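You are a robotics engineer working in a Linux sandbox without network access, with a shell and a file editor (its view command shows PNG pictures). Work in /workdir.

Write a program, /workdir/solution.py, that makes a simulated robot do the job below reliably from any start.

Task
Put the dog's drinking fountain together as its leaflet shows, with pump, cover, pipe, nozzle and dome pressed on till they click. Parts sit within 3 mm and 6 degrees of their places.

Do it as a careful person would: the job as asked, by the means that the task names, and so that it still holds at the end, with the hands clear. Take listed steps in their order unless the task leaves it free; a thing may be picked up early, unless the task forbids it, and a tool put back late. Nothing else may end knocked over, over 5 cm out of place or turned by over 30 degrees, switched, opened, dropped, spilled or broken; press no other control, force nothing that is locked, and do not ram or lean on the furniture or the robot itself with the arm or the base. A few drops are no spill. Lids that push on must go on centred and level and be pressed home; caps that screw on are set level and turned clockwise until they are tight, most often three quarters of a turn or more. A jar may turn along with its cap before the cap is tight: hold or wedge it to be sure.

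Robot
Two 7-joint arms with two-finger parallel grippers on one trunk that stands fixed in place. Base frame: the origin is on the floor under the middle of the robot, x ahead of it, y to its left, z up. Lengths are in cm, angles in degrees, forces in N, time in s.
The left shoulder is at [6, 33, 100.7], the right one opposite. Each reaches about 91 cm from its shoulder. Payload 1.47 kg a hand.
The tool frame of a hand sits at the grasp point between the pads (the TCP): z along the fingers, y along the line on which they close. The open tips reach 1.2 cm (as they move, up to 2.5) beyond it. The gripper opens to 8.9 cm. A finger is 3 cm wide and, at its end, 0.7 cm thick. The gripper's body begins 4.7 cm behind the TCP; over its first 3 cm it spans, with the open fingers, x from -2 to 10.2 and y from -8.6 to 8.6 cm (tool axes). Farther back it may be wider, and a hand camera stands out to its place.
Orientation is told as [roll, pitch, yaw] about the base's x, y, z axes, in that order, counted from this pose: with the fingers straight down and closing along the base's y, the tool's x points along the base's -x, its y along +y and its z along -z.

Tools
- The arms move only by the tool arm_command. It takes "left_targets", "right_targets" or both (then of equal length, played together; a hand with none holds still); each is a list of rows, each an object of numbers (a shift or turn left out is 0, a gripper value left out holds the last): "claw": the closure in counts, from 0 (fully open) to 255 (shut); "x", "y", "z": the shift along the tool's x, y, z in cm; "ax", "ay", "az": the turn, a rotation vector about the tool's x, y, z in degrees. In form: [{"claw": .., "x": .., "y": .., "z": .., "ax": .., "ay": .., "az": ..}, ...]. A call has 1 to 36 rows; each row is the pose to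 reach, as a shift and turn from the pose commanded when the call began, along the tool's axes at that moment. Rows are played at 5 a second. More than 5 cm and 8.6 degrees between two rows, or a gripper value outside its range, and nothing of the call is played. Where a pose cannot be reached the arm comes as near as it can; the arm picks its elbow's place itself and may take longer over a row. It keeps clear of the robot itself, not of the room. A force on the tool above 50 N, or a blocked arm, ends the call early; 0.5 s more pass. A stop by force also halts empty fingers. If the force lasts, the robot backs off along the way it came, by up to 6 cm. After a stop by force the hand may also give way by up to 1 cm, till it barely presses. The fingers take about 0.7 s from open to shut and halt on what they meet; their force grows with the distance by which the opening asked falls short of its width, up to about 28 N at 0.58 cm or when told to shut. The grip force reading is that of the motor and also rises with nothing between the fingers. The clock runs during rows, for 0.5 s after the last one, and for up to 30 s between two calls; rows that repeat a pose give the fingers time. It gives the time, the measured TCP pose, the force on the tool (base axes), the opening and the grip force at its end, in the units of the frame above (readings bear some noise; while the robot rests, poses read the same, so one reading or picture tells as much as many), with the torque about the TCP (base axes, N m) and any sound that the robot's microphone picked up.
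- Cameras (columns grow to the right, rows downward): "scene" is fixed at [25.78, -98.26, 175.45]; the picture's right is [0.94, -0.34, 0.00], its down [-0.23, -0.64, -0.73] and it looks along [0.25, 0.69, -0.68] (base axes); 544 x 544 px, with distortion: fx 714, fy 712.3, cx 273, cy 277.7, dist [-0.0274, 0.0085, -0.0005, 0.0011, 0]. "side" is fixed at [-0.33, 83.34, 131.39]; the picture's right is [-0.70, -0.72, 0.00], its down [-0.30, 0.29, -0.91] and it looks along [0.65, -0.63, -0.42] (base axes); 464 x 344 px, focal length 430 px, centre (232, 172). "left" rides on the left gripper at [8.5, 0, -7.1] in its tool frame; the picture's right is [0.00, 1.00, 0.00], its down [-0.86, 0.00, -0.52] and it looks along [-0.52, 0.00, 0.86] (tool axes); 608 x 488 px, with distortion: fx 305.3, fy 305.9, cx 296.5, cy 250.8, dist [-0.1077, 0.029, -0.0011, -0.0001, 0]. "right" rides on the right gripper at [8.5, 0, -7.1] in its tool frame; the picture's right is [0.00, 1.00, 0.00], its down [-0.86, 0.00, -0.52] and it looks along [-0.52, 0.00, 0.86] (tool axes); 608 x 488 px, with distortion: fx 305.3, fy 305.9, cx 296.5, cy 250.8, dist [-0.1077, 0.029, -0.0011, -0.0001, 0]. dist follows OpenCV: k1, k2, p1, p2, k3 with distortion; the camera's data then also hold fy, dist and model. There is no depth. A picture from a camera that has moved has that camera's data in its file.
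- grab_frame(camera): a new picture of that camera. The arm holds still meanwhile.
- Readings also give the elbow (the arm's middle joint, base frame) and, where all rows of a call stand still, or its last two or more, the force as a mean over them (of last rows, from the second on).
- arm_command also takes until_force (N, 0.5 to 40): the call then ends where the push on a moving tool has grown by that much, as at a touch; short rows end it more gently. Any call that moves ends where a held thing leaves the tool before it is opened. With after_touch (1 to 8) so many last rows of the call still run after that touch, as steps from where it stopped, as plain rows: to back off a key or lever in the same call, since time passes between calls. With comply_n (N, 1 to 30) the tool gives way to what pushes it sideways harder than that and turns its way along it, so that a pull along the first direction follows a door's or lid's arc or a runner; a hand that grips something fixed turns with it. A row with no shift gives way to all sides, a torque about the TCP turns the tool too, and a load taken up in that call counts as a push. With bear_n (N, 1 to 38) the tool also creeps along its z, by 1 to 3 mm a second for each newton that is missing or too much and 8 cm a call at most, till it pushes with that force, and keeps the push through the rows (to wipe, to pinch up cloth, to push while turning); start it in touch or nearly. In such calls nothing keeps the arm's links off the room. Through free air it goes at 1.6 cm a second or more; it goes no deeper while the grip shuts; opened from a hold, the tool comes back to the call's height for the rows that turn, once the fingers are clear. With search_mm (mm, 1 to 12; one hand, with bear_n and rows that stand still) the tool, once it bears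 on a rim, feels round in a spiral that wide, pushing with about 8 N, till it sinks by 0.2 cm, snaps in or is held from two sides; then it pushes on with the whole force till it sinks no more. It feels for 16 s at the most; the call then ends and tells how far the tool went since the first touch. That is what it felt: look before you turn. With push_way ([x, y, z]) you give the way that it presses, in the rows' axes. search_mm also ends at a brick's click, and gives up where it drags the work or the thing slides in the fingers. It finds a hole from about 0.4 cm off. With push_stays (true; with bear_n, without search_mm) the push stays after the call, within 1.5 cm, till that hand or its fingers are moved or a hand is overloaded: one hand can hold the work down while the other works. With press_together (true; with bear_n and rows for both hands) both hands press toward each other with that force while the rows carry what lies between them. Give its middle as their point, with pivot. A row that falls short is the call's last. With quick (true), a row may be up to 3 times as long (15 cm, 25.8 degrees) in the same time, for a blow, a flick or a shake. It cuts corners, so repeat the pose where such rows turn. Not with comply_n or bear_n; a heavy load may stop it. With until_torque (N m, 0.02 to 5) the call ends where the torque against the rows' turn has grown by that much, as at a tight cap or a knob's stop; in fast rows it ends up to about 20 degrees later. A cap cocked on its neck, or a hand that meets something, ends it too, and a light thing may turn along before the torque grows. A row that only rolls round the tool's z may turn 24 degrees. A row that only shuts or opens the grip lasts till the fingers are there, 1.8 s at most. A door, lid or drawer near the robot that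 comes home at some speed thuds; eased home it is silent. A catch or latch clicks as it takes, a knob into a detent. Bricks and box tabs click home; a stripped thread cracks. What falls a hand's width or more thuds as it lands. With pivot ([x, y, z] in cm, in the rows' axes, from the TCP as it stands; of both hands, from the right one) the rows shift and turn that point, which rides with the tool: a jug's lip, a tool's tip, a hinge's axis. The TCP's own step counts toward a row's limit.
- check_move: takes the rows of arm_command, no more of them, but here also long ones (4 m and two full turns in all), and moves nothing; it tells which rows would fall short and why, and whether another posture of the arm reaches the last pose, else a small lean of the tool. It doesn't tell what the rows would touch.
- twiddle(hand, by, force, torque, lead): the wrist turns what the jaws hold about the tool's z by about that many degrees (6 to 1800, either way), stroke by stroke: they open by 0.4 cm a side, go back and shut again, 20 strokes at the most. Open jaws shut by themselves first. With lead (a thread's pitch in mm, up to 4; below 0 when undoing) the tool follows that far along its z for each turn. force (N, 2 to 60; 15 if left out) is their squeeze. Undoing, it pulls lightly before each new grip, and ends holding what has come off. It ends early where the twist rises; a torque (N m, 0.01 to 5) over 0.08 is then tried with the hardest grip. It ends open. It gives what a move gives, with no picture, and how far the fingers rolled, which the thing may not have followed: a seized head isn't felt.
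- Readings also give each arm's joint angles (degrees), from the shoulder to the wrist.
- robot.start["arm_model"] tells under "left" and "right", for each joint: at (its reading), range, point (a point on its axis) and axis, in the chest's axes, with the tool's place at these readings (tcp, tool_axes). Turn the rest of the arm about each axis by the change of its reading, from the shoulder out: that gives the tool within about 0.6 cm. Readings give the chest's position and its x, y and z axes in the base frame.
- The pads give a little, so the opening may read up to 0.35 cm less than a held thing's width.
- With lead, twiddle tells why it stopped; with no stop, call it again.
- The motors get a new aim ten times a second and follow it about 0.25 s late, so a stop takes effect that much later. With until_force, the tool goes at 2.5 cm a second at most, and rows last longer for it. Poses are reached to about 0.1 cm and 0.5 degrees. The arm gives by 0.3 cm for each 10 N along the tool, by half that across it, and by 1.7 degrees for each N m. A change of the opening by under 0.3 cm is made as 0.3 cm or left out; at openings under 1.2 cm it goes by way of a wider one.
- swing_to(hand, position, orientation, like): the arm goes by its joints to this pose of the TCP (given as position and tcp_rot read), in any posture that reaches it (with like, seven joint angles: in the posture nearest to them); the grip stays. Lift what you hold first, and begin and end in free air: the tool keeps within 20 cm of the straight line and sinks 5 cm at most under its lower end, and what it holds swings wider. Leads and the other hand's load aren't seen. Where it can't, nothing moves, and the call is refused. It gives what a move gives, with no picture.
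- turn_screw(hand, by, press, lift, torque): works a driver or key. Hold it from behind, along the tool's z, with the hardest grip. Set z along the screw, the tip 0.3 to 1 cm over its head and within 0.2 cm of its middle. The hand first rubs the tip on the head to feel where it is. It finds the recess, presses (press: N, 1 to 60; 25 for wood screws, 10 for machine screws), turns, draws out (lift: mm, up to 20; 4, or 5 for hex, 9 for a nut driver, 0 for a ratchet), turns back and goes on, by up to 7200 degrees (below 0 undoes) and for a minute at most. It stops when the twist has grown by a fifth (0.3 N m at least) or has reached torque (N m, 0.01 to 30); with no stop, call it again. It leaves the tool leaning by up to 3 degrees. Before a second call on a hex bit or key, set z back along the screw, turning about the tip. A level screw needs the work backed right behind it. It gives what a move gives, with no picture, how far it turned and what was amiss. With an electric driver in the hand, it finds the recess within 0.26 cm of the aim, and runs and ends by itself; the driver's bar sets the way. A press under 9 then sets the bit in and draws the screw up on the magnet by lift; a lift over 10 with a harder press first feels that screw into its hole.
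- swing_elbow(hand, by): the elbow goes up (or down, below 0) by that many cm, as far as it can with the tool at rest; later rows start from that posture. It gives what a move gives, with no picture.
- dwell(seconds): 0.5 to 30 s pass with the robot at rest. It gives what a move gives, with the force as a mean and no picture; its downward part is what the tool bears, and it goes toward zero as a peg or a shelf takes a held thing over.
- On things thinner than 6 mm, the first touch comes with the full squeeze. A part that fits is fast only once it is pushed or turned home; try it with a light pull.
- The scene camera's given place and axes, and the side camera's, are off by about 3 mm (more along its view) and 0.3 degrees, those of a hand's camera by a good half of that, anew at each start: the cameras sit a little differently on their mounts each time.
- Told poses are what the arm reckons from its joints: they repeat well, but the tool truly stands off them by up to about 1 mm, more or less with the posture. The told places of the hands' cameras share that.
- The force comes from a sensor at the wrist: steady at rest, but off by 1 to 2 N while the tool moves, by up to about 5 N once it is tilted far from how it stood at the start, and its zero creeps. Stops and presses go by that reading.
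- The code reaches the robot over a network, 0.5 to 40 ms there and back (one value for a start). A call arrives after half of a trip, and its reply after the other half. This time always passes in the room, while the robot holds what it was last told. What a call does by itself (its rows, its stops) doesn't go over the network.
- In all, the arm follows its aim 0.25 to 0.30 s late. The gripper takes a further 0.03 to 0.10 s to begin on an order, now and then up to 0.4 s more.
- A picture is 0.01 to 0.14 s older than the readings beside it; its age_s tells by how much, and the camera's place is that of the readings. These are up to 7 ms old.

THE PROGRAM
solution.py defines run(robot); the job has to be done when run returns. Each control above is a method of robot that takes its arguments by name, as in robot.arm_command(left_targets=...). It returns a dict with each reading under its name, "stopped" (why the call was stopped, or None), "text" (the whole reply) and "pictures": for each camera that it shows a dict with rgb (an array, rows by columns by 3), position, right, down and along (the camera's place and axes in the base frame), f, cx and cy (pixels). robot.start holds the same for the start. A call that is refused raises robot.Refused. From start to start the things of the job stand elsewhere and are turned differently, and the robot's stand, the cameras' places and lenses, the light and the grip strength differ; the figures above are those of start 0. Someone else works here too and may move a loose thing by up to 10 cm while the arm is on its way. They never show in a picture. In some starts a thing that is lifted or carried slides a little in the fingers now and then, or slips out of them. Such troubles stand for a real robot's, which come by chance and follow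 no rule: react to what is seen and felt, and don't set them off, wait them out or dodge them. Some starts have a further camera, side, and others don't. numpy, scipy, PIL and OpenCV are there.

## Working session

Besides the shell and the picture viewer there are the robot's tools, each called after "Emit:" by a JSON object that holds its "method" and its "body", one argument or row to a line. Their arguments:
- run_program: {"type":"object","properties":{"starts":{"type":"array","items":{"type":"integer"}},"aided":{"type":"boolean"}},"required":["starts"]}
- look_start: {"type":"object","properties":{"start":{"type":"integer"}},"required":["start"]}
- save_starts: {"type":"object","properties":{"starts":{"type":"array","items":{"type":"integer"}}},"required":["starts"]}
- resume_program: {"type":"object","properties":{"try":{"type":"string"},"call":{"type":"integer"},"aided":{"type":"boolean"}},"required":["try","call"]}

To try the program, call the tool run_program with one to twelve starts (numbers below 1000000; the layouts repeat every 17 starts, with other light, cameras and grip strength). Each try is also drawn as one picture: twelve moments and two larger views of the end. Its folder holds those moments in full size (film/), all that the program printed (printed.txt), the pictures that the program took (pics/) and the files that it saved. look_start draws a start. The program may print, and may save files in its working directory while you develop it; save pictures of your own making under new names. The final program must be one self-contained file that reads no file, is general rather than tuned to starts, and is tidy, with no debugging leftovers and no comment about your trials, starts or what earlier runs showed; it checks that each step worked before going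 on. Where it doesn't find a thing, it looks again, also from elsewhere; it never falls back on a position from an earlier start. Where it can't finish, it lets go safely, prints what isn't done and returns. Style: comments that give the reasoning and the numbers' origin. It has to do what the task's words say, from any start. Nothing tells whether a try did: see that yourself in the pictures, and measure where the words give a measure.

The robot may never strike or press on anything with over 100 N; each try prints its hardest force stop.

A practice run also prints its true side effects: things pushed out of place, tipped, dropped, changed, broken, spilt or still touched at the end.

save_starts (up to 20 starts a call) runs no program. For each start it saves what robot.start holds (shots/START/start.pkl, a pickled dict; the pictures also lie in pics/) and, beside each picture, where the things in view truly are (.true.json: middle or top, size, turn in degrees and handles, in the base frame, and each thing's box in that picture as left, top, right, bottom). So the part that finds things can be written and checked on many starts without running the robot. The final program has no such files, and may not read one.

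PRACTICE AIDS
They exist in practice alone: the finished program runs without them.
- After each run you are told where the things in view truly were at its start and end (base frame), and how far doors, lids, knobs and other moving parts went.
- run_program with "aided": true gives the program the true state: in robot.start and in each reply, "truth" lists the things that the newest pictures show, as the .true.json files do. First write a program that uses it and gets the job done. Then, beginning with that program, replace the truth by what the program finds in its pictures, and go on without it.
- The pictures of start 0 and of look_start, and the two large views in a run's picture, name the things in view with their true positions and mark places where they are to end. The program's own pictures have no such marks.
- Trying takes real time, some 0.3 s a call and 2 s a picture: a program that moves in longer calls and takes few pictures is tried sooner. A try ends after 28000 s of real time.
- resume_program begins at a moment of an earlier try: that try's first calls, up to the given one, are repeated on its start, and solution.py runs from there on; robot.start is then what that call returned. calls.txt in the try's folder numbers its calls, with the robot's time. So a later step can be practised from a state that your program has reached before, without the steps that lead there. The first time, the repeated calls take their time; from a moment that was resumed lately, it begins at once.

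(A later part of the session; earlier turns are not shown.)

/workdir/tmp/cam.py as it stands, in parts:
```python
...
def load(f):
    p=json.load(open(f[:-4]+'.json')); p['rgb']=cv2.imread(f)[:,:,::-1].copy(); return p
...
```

```bash
cd /workdir; cat solution.py; cat tmp/truth.py; cat tmp/cam.py | head -30; ls runs/009_start8 | head; cat runs/009_start8/calls.txt | tail -5
```

```text
import numpy as np, time
from scipy.spatial.transform import Rotation as Rot
R0=np.diag([-1.,1,-1])
def rot(r=0,p=0,y=0): return Rot.from_euler('xyz',[r,p,y],degrees=True).as_matrix()@R0
CAM=np.array([8.5,0,-7.1]); ALONG=np.array([-.519,0,.855])
SH={'left':np.array([6,33,100.7]),'right':np.array([6,-33,100.7])}
def Rz(a): return Rot.from_euler('z',a,degrees=True).as_matrix()
def Ry(a): return Rot.from_euler('y',a,degrees=True).as_matrix()
def pose(az,tilt,roll=0):
    "fingers lean toward azimuth az by tilt; roll 0: camera on the far (upper) side"
    return Rz(az)@Ry(-tilt)@Rz(180+roll)@R0
def azim(h,p): return np.degrees(np.arctan2(p[1]-SH[h][1],p[0]-SH[h][0]))
class Bot:
    def __init__(s,robot):
        s.r=robot; s.last=robot.start; s.truth={}
        s.note(robot.start)
    def note(s,o):
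        if 'left_position' in o: s.last=o
        for t in o.get('truth') or []:
            if t['name']=='charcoal filter':
                k=min((k for k in ('f1','f2')),key=lambda k: np.linalg.norm(np.array(s.truth[k]['centre'])-t['centre']) if k in s.truth else 4)
                s.truth[k]=t
            else: s.truth[t['name']]=t
        return o
    def P(s,h): return np.array(s.last[h+'_position'],float)
    def R(s,h): return rot(*s.last[h+'_tcp_rot'])
    def rows(s,h,poses):
        out=[];P,Rr=s.P(h),s.R(h)
        for p,R in poses:
            d=Rr.T@(p-P); a=Rot.from_matrix(Rr.T@R).as_rotvec(degrees=True)
            out.append(dict(zip(('x','y','z','ax','ay','az'),map(float,[*d,*a]))))
        return out
    def say(s,h,w=''):
        o=s.last
        print(h,w,'at',o[h+'_position'],o[h+'_tcp_rot'],'F',o[h+'_ft_force'],'T',o[h+'_ft_torque'],'w',o[h+'_gripper_width'],o[h+'_grip_force'],'q',o[h+'_joint angles'],'t',o['t'],o['stopped'],[ (k,v) for k,v in o.items() if k not in('stopped','text','t','truth','pictures') and not k.startswith(('left','right','chest'))])
    def move(s,h,p,R=None,step=3.,claw=None,**kw):
        p=np.array(p,float); P,Rr=s.P(h),s.R(h); R=Rr if R is None else R
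        rv=Rot.from_matrix(R@Rr.T).as_rotvec()
        n=int(max(1,np.ceil(np.linalg.norm(p-P)/step),np.ceil(np.degrees(np.linalg.norm(rv))/8)))
        poses=[(P+(p-P)*k/n,Rot.from_rotvec(rv*k/n).as_matrix()@Rr) for k in range(1,n+1)]
        while poses:
            c,poses=poses[:36],poses[36:]
            rows=s.rows(h,c)
            if claw is not None:
                for r in rows: r['claw']=claw
            o=s.note(s.r.arm_command(**{h+'_targets':rows},**kw))
            if o['stopped']: break
        s.say(h,'-> %s'%p.round(2))
        return o
    def grip(s,h,c):
        o=s.note(s.r.arm_command(**{h+'_targets':[{'claw':c}]})); s.say(h,'grip %s'%c); return o
    def flip(s,h):
        "camera to the far side"
        p=s.P(h); a=azim(h,p)
        s.move(h,p,pose(0,0,-90 if h=='left' else 90))
        s.move(h,p,pose(a,0))
    def pic(s,c): return s.note(s.r.grab_frame(camera=c))
    def look(s,h,target,dist,R):
        p=np.array(target)-R@ALONG*dist-R@CAM
        s.move(h,p,R); return s.pic(h)
def claw(w): return float(np.clip((8.93-w)/.0352,0,255))
def tip(w): return float(np.interp(w,[0,.8,1.9,3.7,5.4,7.2,8.9],[2.4,2.47,2.5,2.43,2.18,1.79,1.2]))
def low(w,t):
    t=np.radians(t); return (tip(w)-.5)*np.cos(t)+1.05*abs(np.sin(t))+.5
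def short(b,h,w=''):
    o=b.last; print('  ',w,'z',o[h+'_position'],'F',o[h+'_ft_force'],'w',o[h+'_gripper_width'],(o['stopped'] or '')[:150],[ (k,v) for k,v in o.items() if k not in('stopped','text','t','truth','pictures') and not k.startswith(('left','right','chest'))])
def nudge(b,h,d,**kw):
    d=b.R(h).T@np.array(d,float)
    return b.note(b.r.arm_command(**{h+'_targets':[dict(x=d[0],y=d[1],z=d[2])]},**kw))
def press(b,h,fmax,off=0,n=14,dz=.45):
    P=b.P(h); a=np.radians(azim(h,P)); rad=np.array([np.cos(a),np.sin(a),0]); tot=np.zeros(3)
    f0=np.array(b.last[h+'_ft_force'])
    for k in range(n):
        f=np.array(b.last[h+'_ft_force'])-f0
        d=np.array([f[0]*.02,f[1]*.02,-dz])-rad*.45*dz
        o=nudge(b,h,d); tot+=d; short(b,h,'foot=%.2f rot %s T %s'%(b.P(h)[2]-off,o[h+'_tcp_rot'],o[h+'_ft_torque']))
        if o['stopped'] or o.get('heard') or o[h+'_ft_force'][2]>fmax: break
    print('tot',tot)
    o=nudge(b,h,-tot*.9); short(b,h,'back')
def pickup(b,h,n,w,z,tilt,a=None,cl=255):
    t=b.truth[n]; c=np.array(t['centre']); c[2]=t['foot_top_z'][0]+z+low(w,tilt); a=azim(h,c) if a is None else a
    R=pose(a,tilt)
    b.move(h,[c[0],c[1],92],R,claw=claw(w+1.5))
    b.move(h,c+[0,0,4]); b.pic(h)
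    b.move(h,c,step=1)
    b.grip(h,cl); b.pic(h); print(b.truth[n])
    off=b.P(h)-[*t['centre'][:2],t['foot_top_z'][0]]
    b.move(h,[c[0],c[1],92]); b.pic(h); print(b.truth[n])
    return Rz(-a)@off
import pickle
def run(robot):
    b=Bot(robot); b.say=lambda *a:None; out=[]
    def shot(h,tag):
        o=b.pic(h); out.append(dict(tag=tag,hand=h,pic=o['pictures'][h],truth=o['truth'],P=b.P(h),R=b.R(h),w=b.last[h+'_gripper_width']))
    for h in ('left','right'):
        b.move(h,[45,36 if h=='left' else -36,105])
        b.flip(h)
    for h,sg in (('left',1),('right',-1)):
        for y in (12,38):
            R=pose(0,31); b.move(h,np.array([60,y*sg,116])-R@CAM,R); shot(h,'survey')
        T=b.truth
        names=('nozzle','impeller','fountain basin') if h=='left' else ('pump','f1')
        for n in names:
            if n not in T: continue
            c=np.array(T[n]['centre']); a=azim(h,c); r=np.linalg.norm((c-SH[h])[:2])
            R=pose(a,max(10,(r-68)*2.6)); b.move(h,c-R[:,2]*12,R); shot(h,n)
        b.move(h,[45,36*sg,105],pose(0,0))
    pickle.dump(out,open('shots.pkl','wb'))
import json,glob
def things(s):
    seen={}
    for f in glob.glob(f'/workdir/shots/{s}/pics/*.true.json'):
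        for t in json.load(open(f))['things']:
            seen[(t['name'],tuple(t['centre']))]=t
    return list(seen.values())
import numpy as np, cv2, pickle, json
def K(p): return np.array([[p['f'],0,p['cx']],[0,p.get('fy',p['f']),p['cy']],[0,0,1.]])
def Rm(p): return np.array([p['right'],p['down'],p['along']],float)
def ray(p,uv):
    uv=np.array(uv,float).reshape(-1,1,2)
    n=cv2.undistortPoints(uv,K(p),np.array(p.get('dist',[0]*5),float)).reshape(-1,2)
    return np.c_[n,np.ones(len(n))]@Rm(p)
def hit(p,uv,z):
    d=ray(p,uv); o=np.array(p['position'])
    return o+d*((z-o[2])/d[:,2])[:,None]
def proj(p,X):
    c=(np.array(X,float).reshape(-1,3)-np.array(p['position']))@Rm(p).T
    return cv2.projectPoints(c,np.zeros(3),np.zeros(3),K(p),np.array(p.get('dist',[0]*5),float))[0].reshape(-1,2)
def load(f):
    p=json.load(open(f[:-4]+'.json')); p['rgb']=cv2.imread(f)[:,:,::-1].copy(); return p
def tri(ps,uvs):
    A=np.zeros((3,3));b=np.zeros(3)
    for p,uv in zip(ps,uvs):
        d=ray(p,uv)[0]; d/=np.linalg.norm(d); M=np.eye(3)-np.outer(d,d); A+=M; b+=M@np.array(p['position'])
    return np.linalg.solve(A,b)
def proj(p,X):
    c=(np.array(X,float).reshape(-1,3)-np.array(p['position']))@Rm(p).T
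    x,y=c[:,0]/c[:,2],c[:,1]/c[:,2]; k1,k2,p1,p2,k3=p.get('dist',[0]*5); r=x*x+y*y; g=1+r*(k1+r*(k2+r*k3))
    return np.stack([(x*g+2*p1*x*y+p2*(r+2*x*x))*p['f']+p['cx'],(y*g+2*p2*x*y+p1*(r+2*y*y))*p.get('fy',p['f'])+p['cy']],1)
calls.txt
film
film.png
pics
printed.txt
solution.py
291 322.9 s arm_command
292 322.9 s grab_frame
293 324.9 s arm_command
294 324.9 s grab_frame
295 327.9 s arm_command
```

```bash
cd /workdir; sed -n '/^def short/,$p' runs/009_start8/solution.py | tail -70; head -c 5000 runs/009_start8/printed.txt; python3 -c "
import pickle
D=pickle.load(open('shots/0/start.pkl','rb'))
for k,v in D.items():
    if k not in('pictures','arm_model','truth'): print(k,repr(v)[:200])
"
```

```text
def short(b,h,w=''):
    o=b.last; print('  ',w,'z',o[h+'_position'],'F',o[h+'_ft_force'],'w',o[h+'_gripper_width'],(o['stopped'] or '')[:150],[ (k,v) for k,v in o.items() if k not in('stopped','text','t','truth','pictures') and not k.startswith(('left','right','chest'))])
def nudge(b,h,d,**kw):
    d=b.R(h).T@np.array(d,float)
    return b.note(b.r.arm_command(**{h+'_targets':[dict(x=d[0],y=d[1],z=d[2])]},**kw))
def press(b,h,fmax,off=0,n=14,dz=.45):
    P=b.P(h); a=np.radians(azim(h,P)); rad=np.array([np.cos(a),np.sin(a),0]); tot=np.zeros(3)
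    f0=np.array(b.last[h+'_ft_force'])
    for k in range(n):
        f=np.array(b.last[h+'_ft_force'])-f0
        d=np.array([f[0]*.02,f[1]*.02,-dz])-rad*.45*dz
        o=nudge(b,h,d); tot+=d; short(b,h,'foot=%.2f rot %s T %s'%(b.P(h)[2]-off,o[h+'_tcp_rot'],o[h+'_ft_torque']))
        if o['stopped'] or o.get('heard') or o[h+'_ft_force'][2]>fmax: break
    print('tot',tot)
    o=nudge(b,h,-tot*.9); short(b,h,'back')
def pickup(b,h,n,w,z,tilt,a=None,cl=255):
    t=b.truth[n]; c=np.array(t['centre']); c[2]=t['foot_top_z'][0]+z+low(w,tilt); a=azim(h,c) if a is None else a
    R=pose(a,tilt)
    b.move(h,[c[0],c[1],92],R,claw=claw(w+1.5))
    b.move(h,c+[0,0,4]); b.pic(h)
    b.move(h,c,step=1)
    b.grip(h,cl); b.pic(h); print(b.truth[n])
    off=b.P(h)-[*t['centre'][:2],t['foot_top_z'][0]]
    b.move(h,[c[0],c[1],92]); b.pic(h); print(b.truth[n])
    return Rz(-a)@off
def run(robot):
    b=Bot(robot); b.pic('scene'); b.pic('side')
    B=np.array(b.truth['fountain basin']['centre']); h='right'
    for n,a2,side,tilt,uc,d in (('f1',-29,1,0,-4.35,.7),('f2',-29,-1,22,-3.9,.9)):
        print('=====',n)
        t=b.truth[n]; y=t['yaw']; a=y if side>0 else y+180
        C=np.array([*t['centre'][:2],74])-Rz(y)@[0,2.85,0]
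        R=pose(a,tilt); w=4.8
        c=C+Rz(a)@[uc,2.7*side,1.7-d+.5]-R@[-1.05,0,tip(w)-.5]
        b.move(h,[c[0],c[1],92],R,claw=claw(w+1.6))
        b.move(h,c+[0,0,4]); b.move(h,c,step=1)
        b.grip(h,255); b.pic(h); print(b.truth[n])
        off=Rz(a2-a)@(b.P(h)-C)
        b.move(h,[c[0],c[1],93]); b.pic(h); print(b.truth[n])
        if side<0: b.move(h,b.P(h),pose(20,tilt))
        b.move(h,np.r_[B[:2],89]+off,pose(a2,tilt))
        b.move(h,np.r_[B[:2],85.5]+off); b.pic(h); print(b.truth[n])
        b.move(h,np.r_[B[:2],82]+off,step=.3,until_force=2)
        short(b,h,'touch foot=%.2f'%(b.P(h)[2]-off[2]))
        b.grip(h,claw(5.8)); b.pic(h); print(b.truth[n])
        b.move(h,[*b.P(h)[:2],94]);b.pic(h); print(b.truth[n])
    n='steel drinking plate'; print(n)
    a2=azim(h,B); off=Rz(a2)@pickup(b,h,n,3,1.25,8)
    b.move(h,b.P(h)+[0,0,3])
    b.move(h,np.r_[B[:2],90]+off,pose(a2,8))
    b.move(h,np.r_[B[:2],88.5]+off); b.pic(h)
    b.move(h,np.r_[B[:2],82]+off,step=.3,until_force=3)
    short(b,h,'touch foot=%.2f'%(b.P(h)[2]-off[2]))
    press(b,h,8,off[2])
    b.grip(h,claw(4.5)); b.pic(h); print(b.truth[n])
    b.move(h,[*b.P(h)[:2],95]);b.pic(h); print(b.truth[n])
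    b.move(h,[48,-30,102],pose(0,0))
===== f1
right -> [49.43 -6.91 92.  ] at [49.51, -6.86, 92.03] [0.1, 0.2, 91.7] F [0.2, 0.3, -0.1] T [-0.03, 0.02, 0.0] w 6.41 0.0 q [19.6, 10.1, 12.1, 112.7, -2.7, 57.6, 121.3] t 266.2 None []
right -> [49.43 -6.91 81.27] at [49.47, -6.89, 81.24] [0.1, 0.2, 91.9] F [-0.4, -0.3, 0.5] T [0.05, -0.06, -0.01] w 6.41 0.0 q [20.7, 19.9, 10.7, 119.1, -5.6, 41.6, 123.1] t 267.6 None []
right -> [49.43 -6.91 77.27] at [49.32, -6.91, 77.24] [0.1, 0.2, 91.9] F [0.0, 0.3, -0.1] T [-0.04, -0.01, -0.01] w 6.41 0.1 q [21.5, 24.6, 9.7, 120.1, -7.0, 36.0, 124.1] t 268.9 None []
right grip 255 at [49.32, -6.89, 77.28] [0.1, 0.1, 91.9] F [0.1, 0.0, 0.0] T [0.0, 0.0, 0.0] w 4.73 27.9 q [21.5, 24.5, 9.7, 120.1, -7.0, 36.0, 124.1] t 270.4 None []
{'name': 'charcoal filter', 'centre': [49.7, -10.3, 74.9], 'size': [10.7, 5.1, 1.7], 'yaw': -89.0, 'tilt': 0, 'foot_top_z': [74.0, 75.7]}
right -> [49.43 -6.91 93.  ] at [49.43, -6.92, 93.02] [0.1, 0.1, 91.9] F [0.0, 0.1, -0.6] T [-0.01, -0.03, -0.01] w 4.68 28.0 q [20.5, 9.2, 11.0, 112.1, -2.1, 59.0, 120.6] t 272.3 None []
{'name': 'charcoal filter', 'centre': [49.8, -10.3, 90.6], 'size': [10.7, 5.1, 1.7], 'yaw': -89.0, 'tilt': 0, 'foot_top_z': [89.8, 91.5]}
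right -> [64.65  2.07 92.28] at [64.72, 2.03, 92.33] [-0.4, -0.1, 151.3] F [-0.6, -0.1, 0.1] T [0.03, -0.1, 0.0] w 4.68 28.1 q [22.8, 49.8, 16.2, 52.1, -12.3, 79.2, 64.4] t 274.5 None []
right -> [64.65  2.07 88.78] at [64.61, 2.08, 88.8] [-0.5, 0.0, 151.1] F [0.2, 0.1, 0.3] T [-0.01, 0.02, 0.01] w 4.68 28.4 q [22.3, 49.9, 15.9, 57.8, -12.4, 73.4, 65.1] t 275.4 None []
{'name': 'charcoal filter', 'centre': [67.7, 0.6, 86.4], 'size': [10.7, 5.1, 1.7], 'yaw': -30.0, 'tilt': 0, 'foot_top_z': [85.5, 87.2]}
right -> [64.65  2.07 85.28] at [64.63, 2.12, 87.03] [-0.6, -0.1, 151.2] F [-0.2, -0.1, 0.3] T [0.06, -0.05, -0.01] w 4.68 27.4 q [22.1, 50.4, 15.7, 59.9, -12.4, 70.7, 65.2] t 277.7 stopped in row 8 (right hand): the force on the tool changed by as much as was asked; the commanded pose now lies on the row's line, as far along as the tool got [('stopped in row 8 (right hand)', "the force on the tool changed by as much as was asked; the commanded pose now lies on the row's line, as far along as the tool got")]
   touch foot=83.75 z [64.63, 2.12, 87.03] F [-0.2, -0.1, 0.3] w 4.68 stopped in row 8 (right hand): the force on the tool changed by as much as was asked; the commanded pose now lies on the row's line, as far along as t [('stopped in row 8 (right hand)', "the force on the tool changed by as much as was asked; the commanded pose now lies on the row's line, as far along as the tool got")]
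right grip 88.92045454545453 at [64.58, 2.02, 87.02] [-0.1, -0.1, 151.2] F [-0.3, 0.2, 0.2] T [-0.03, -0.05, -0.01] w 5.77 0.0 q [22.4, 50.7, 15.6, 59.2, -12.5, 71.5, 65.2] t 278.7 None []
{'name': 'charcoal filter', 'centre': [67.7, 0.6, 83.7], 'size': [10.7, 5.1, 1.7], 'yaw': -30.0, 'tilt': 0, 'foot_top_z': [82.9, 84.6]}
right -> [64.58  2.02 94.  ] at [64.55, 2.03, 94.02] [-0.1, -0.1, 151.2] F [-0.2, 0.2, 0.3] T [-0.03, -0.03, -0.02] w 5.77 0.0 q [23.8, 50.0, 15.3, 48.8, -11.6, 82.3, 64.2] t 280.0 None []
{'name': 'charcoal filter', 'centre': [67.7, 0.6, 83.7], 'size': [10.7, 5.1, 1.7], 'yaw': -30.0, 'tilt': 0, 'foot_top_z': [82.9, 84.6]}
===== f2
right -> [ 47.17 -30.99  92.  ] at [47.13, -30.97, 91.93] [0.3, 22.0, -101.1] F [-0.6, 0.8, 0.0] T [-0.1, -0.08, -0.05] w 6.36 0.1 q [-18.7, -8.8, 11.3, 136.6, 29.7, 54.2, -104.5] t 283.6 None []
right -> [ 47.17 -30.99  81.33] at [47.16, -30.93, 81.36] [0.2, 22.0, -101.1] F [-0.2, 0.5, 0.5] T [-0.1, -0.02, -0.02] w 6.36 0.2 q [-16.8, 4.8, 12.1, 141.5, 36.4, 36.9, -113.7] t 285.0 None []
right -> [ 47.17 -30.99  77.33] at [47.18, -31.04, 77.27] [0.3, 22.0, -101.1] F [-0.4, 0.8, -0.2] T [-0.09, -0.06, -0.05] w 6.36 0.2 q [-16.8, 11.6, 12.9, 141.4, 40.4, 30.6, -118.8] t 286.5 None []
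right grip 255 at [47.39, -31.08, 77.7] [0.8, 21.9, -101.1] F [-0.4, -0.1, 7.3] T [-0.08, -0.24, -0.07] w 4.17 27.2 q [-16.7, 11.0, 12.8, 141.4, 40.2, 30.5, -118.4] t 288.2 None []
{'name': 'charcoal filter', 'centre': [48.5, -27.4, 75.1], 'size': [10.7, 5.1, 1.7], 'yaw': -97.0, 'tilt': 5, 'foot_top_z': [73.8, 76.3]}
right -> [ 47.17 -30.99  93.  ] at [47.08, -31.02, 82.49] [0.2, 21.7, -101.3] F [-0.6, 1.0, 0.1] T [-0.13, -0.07, -0.06] w 0.0 15.9 q [-16.6, 2.8, 11.6, 141.5, 35.1, 38.5, -112.1] t 289.2 stopped in row 3 (right hand): the held thing left the tool; the commanded pose is now the measured one [('stopped in row 3 (right hand)', 'the held thing left the tool; the commanded pose is now the measured one')]
{'name': 'charcoal filter', 'centre': [50.4, -27.0, 74.9], 'size': [10.7, 5.1, 1.7], 'yaw': -100.0, 'tilt': 0, 'foot_top_z': [74.0, 75.7]}
right -> [ 47.08 -31.02  82.49] at [47.1, -30.94, 82.55] [0.0, 21.9, -159.9] F [-0.2, 0.4, -0.3] T [-0.06, -0.05, -0.01] w 0.0 15.3 q [-12.0, -3.5, 18.7, 155.1, 41.5, 9.0, -53.1] t 291.4 None []
right -> [61.7  -2.61 92.7 ] at [61.65, -2.71, 92.69] [-0.1, 22.1, 151.0] F [0.1, stopped None
text 't: 0.0\nleft_position: [43.2, 25.19, 103.34]\nleft_tcp_rot: [0.0, 0.0, 0.0]\nleft_ft_force: [0.0, 0.0, 0.0]\nleft_ft_torque: [0.0, 0.0, 0.0]\nleft_gripper_width: 8.88\nleft_grip_force: 0.1\nleft_join
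t 0.0
left_position [43.2, 25.19, 103.34]
left_tcp_rot [0.0, 0.0, 0.0]
left_ft_force [0.0, 0.0, 0.0]
left_ft_torque [0.0, 0.0, 0.0]
left_gripper_width 8.88
left_grip_force 0.1
left_joint angles [71.7, -31.4, -47.8, 124.2, -23.2, 79.0, -146.9]
left_elbow [5.9, 45.9, 127.49]
right_position [36.53, -14.11, 109.95]
right_tcp_rot [0.0, 0.0, -0.1]
right_ft_force [0.0, 0.0, 0.0]
right_ft_torque [0.0, 0.0, 0.0]
right_gripper_width 8.88
right_grip_force 0.1
right_joint angles [58.2, -24.6, -20.3, 117.3, -8.3, 86.0, -139.8]
right_elbow [3.49, -40.49, 129.39]
chest position [-0.02, -0.01, 100.7]
chest axes [[1.0, -0.0004, 0.0], [0.0004, 1.0, 0.0], [0.0, 0.0, 1.0]]
```

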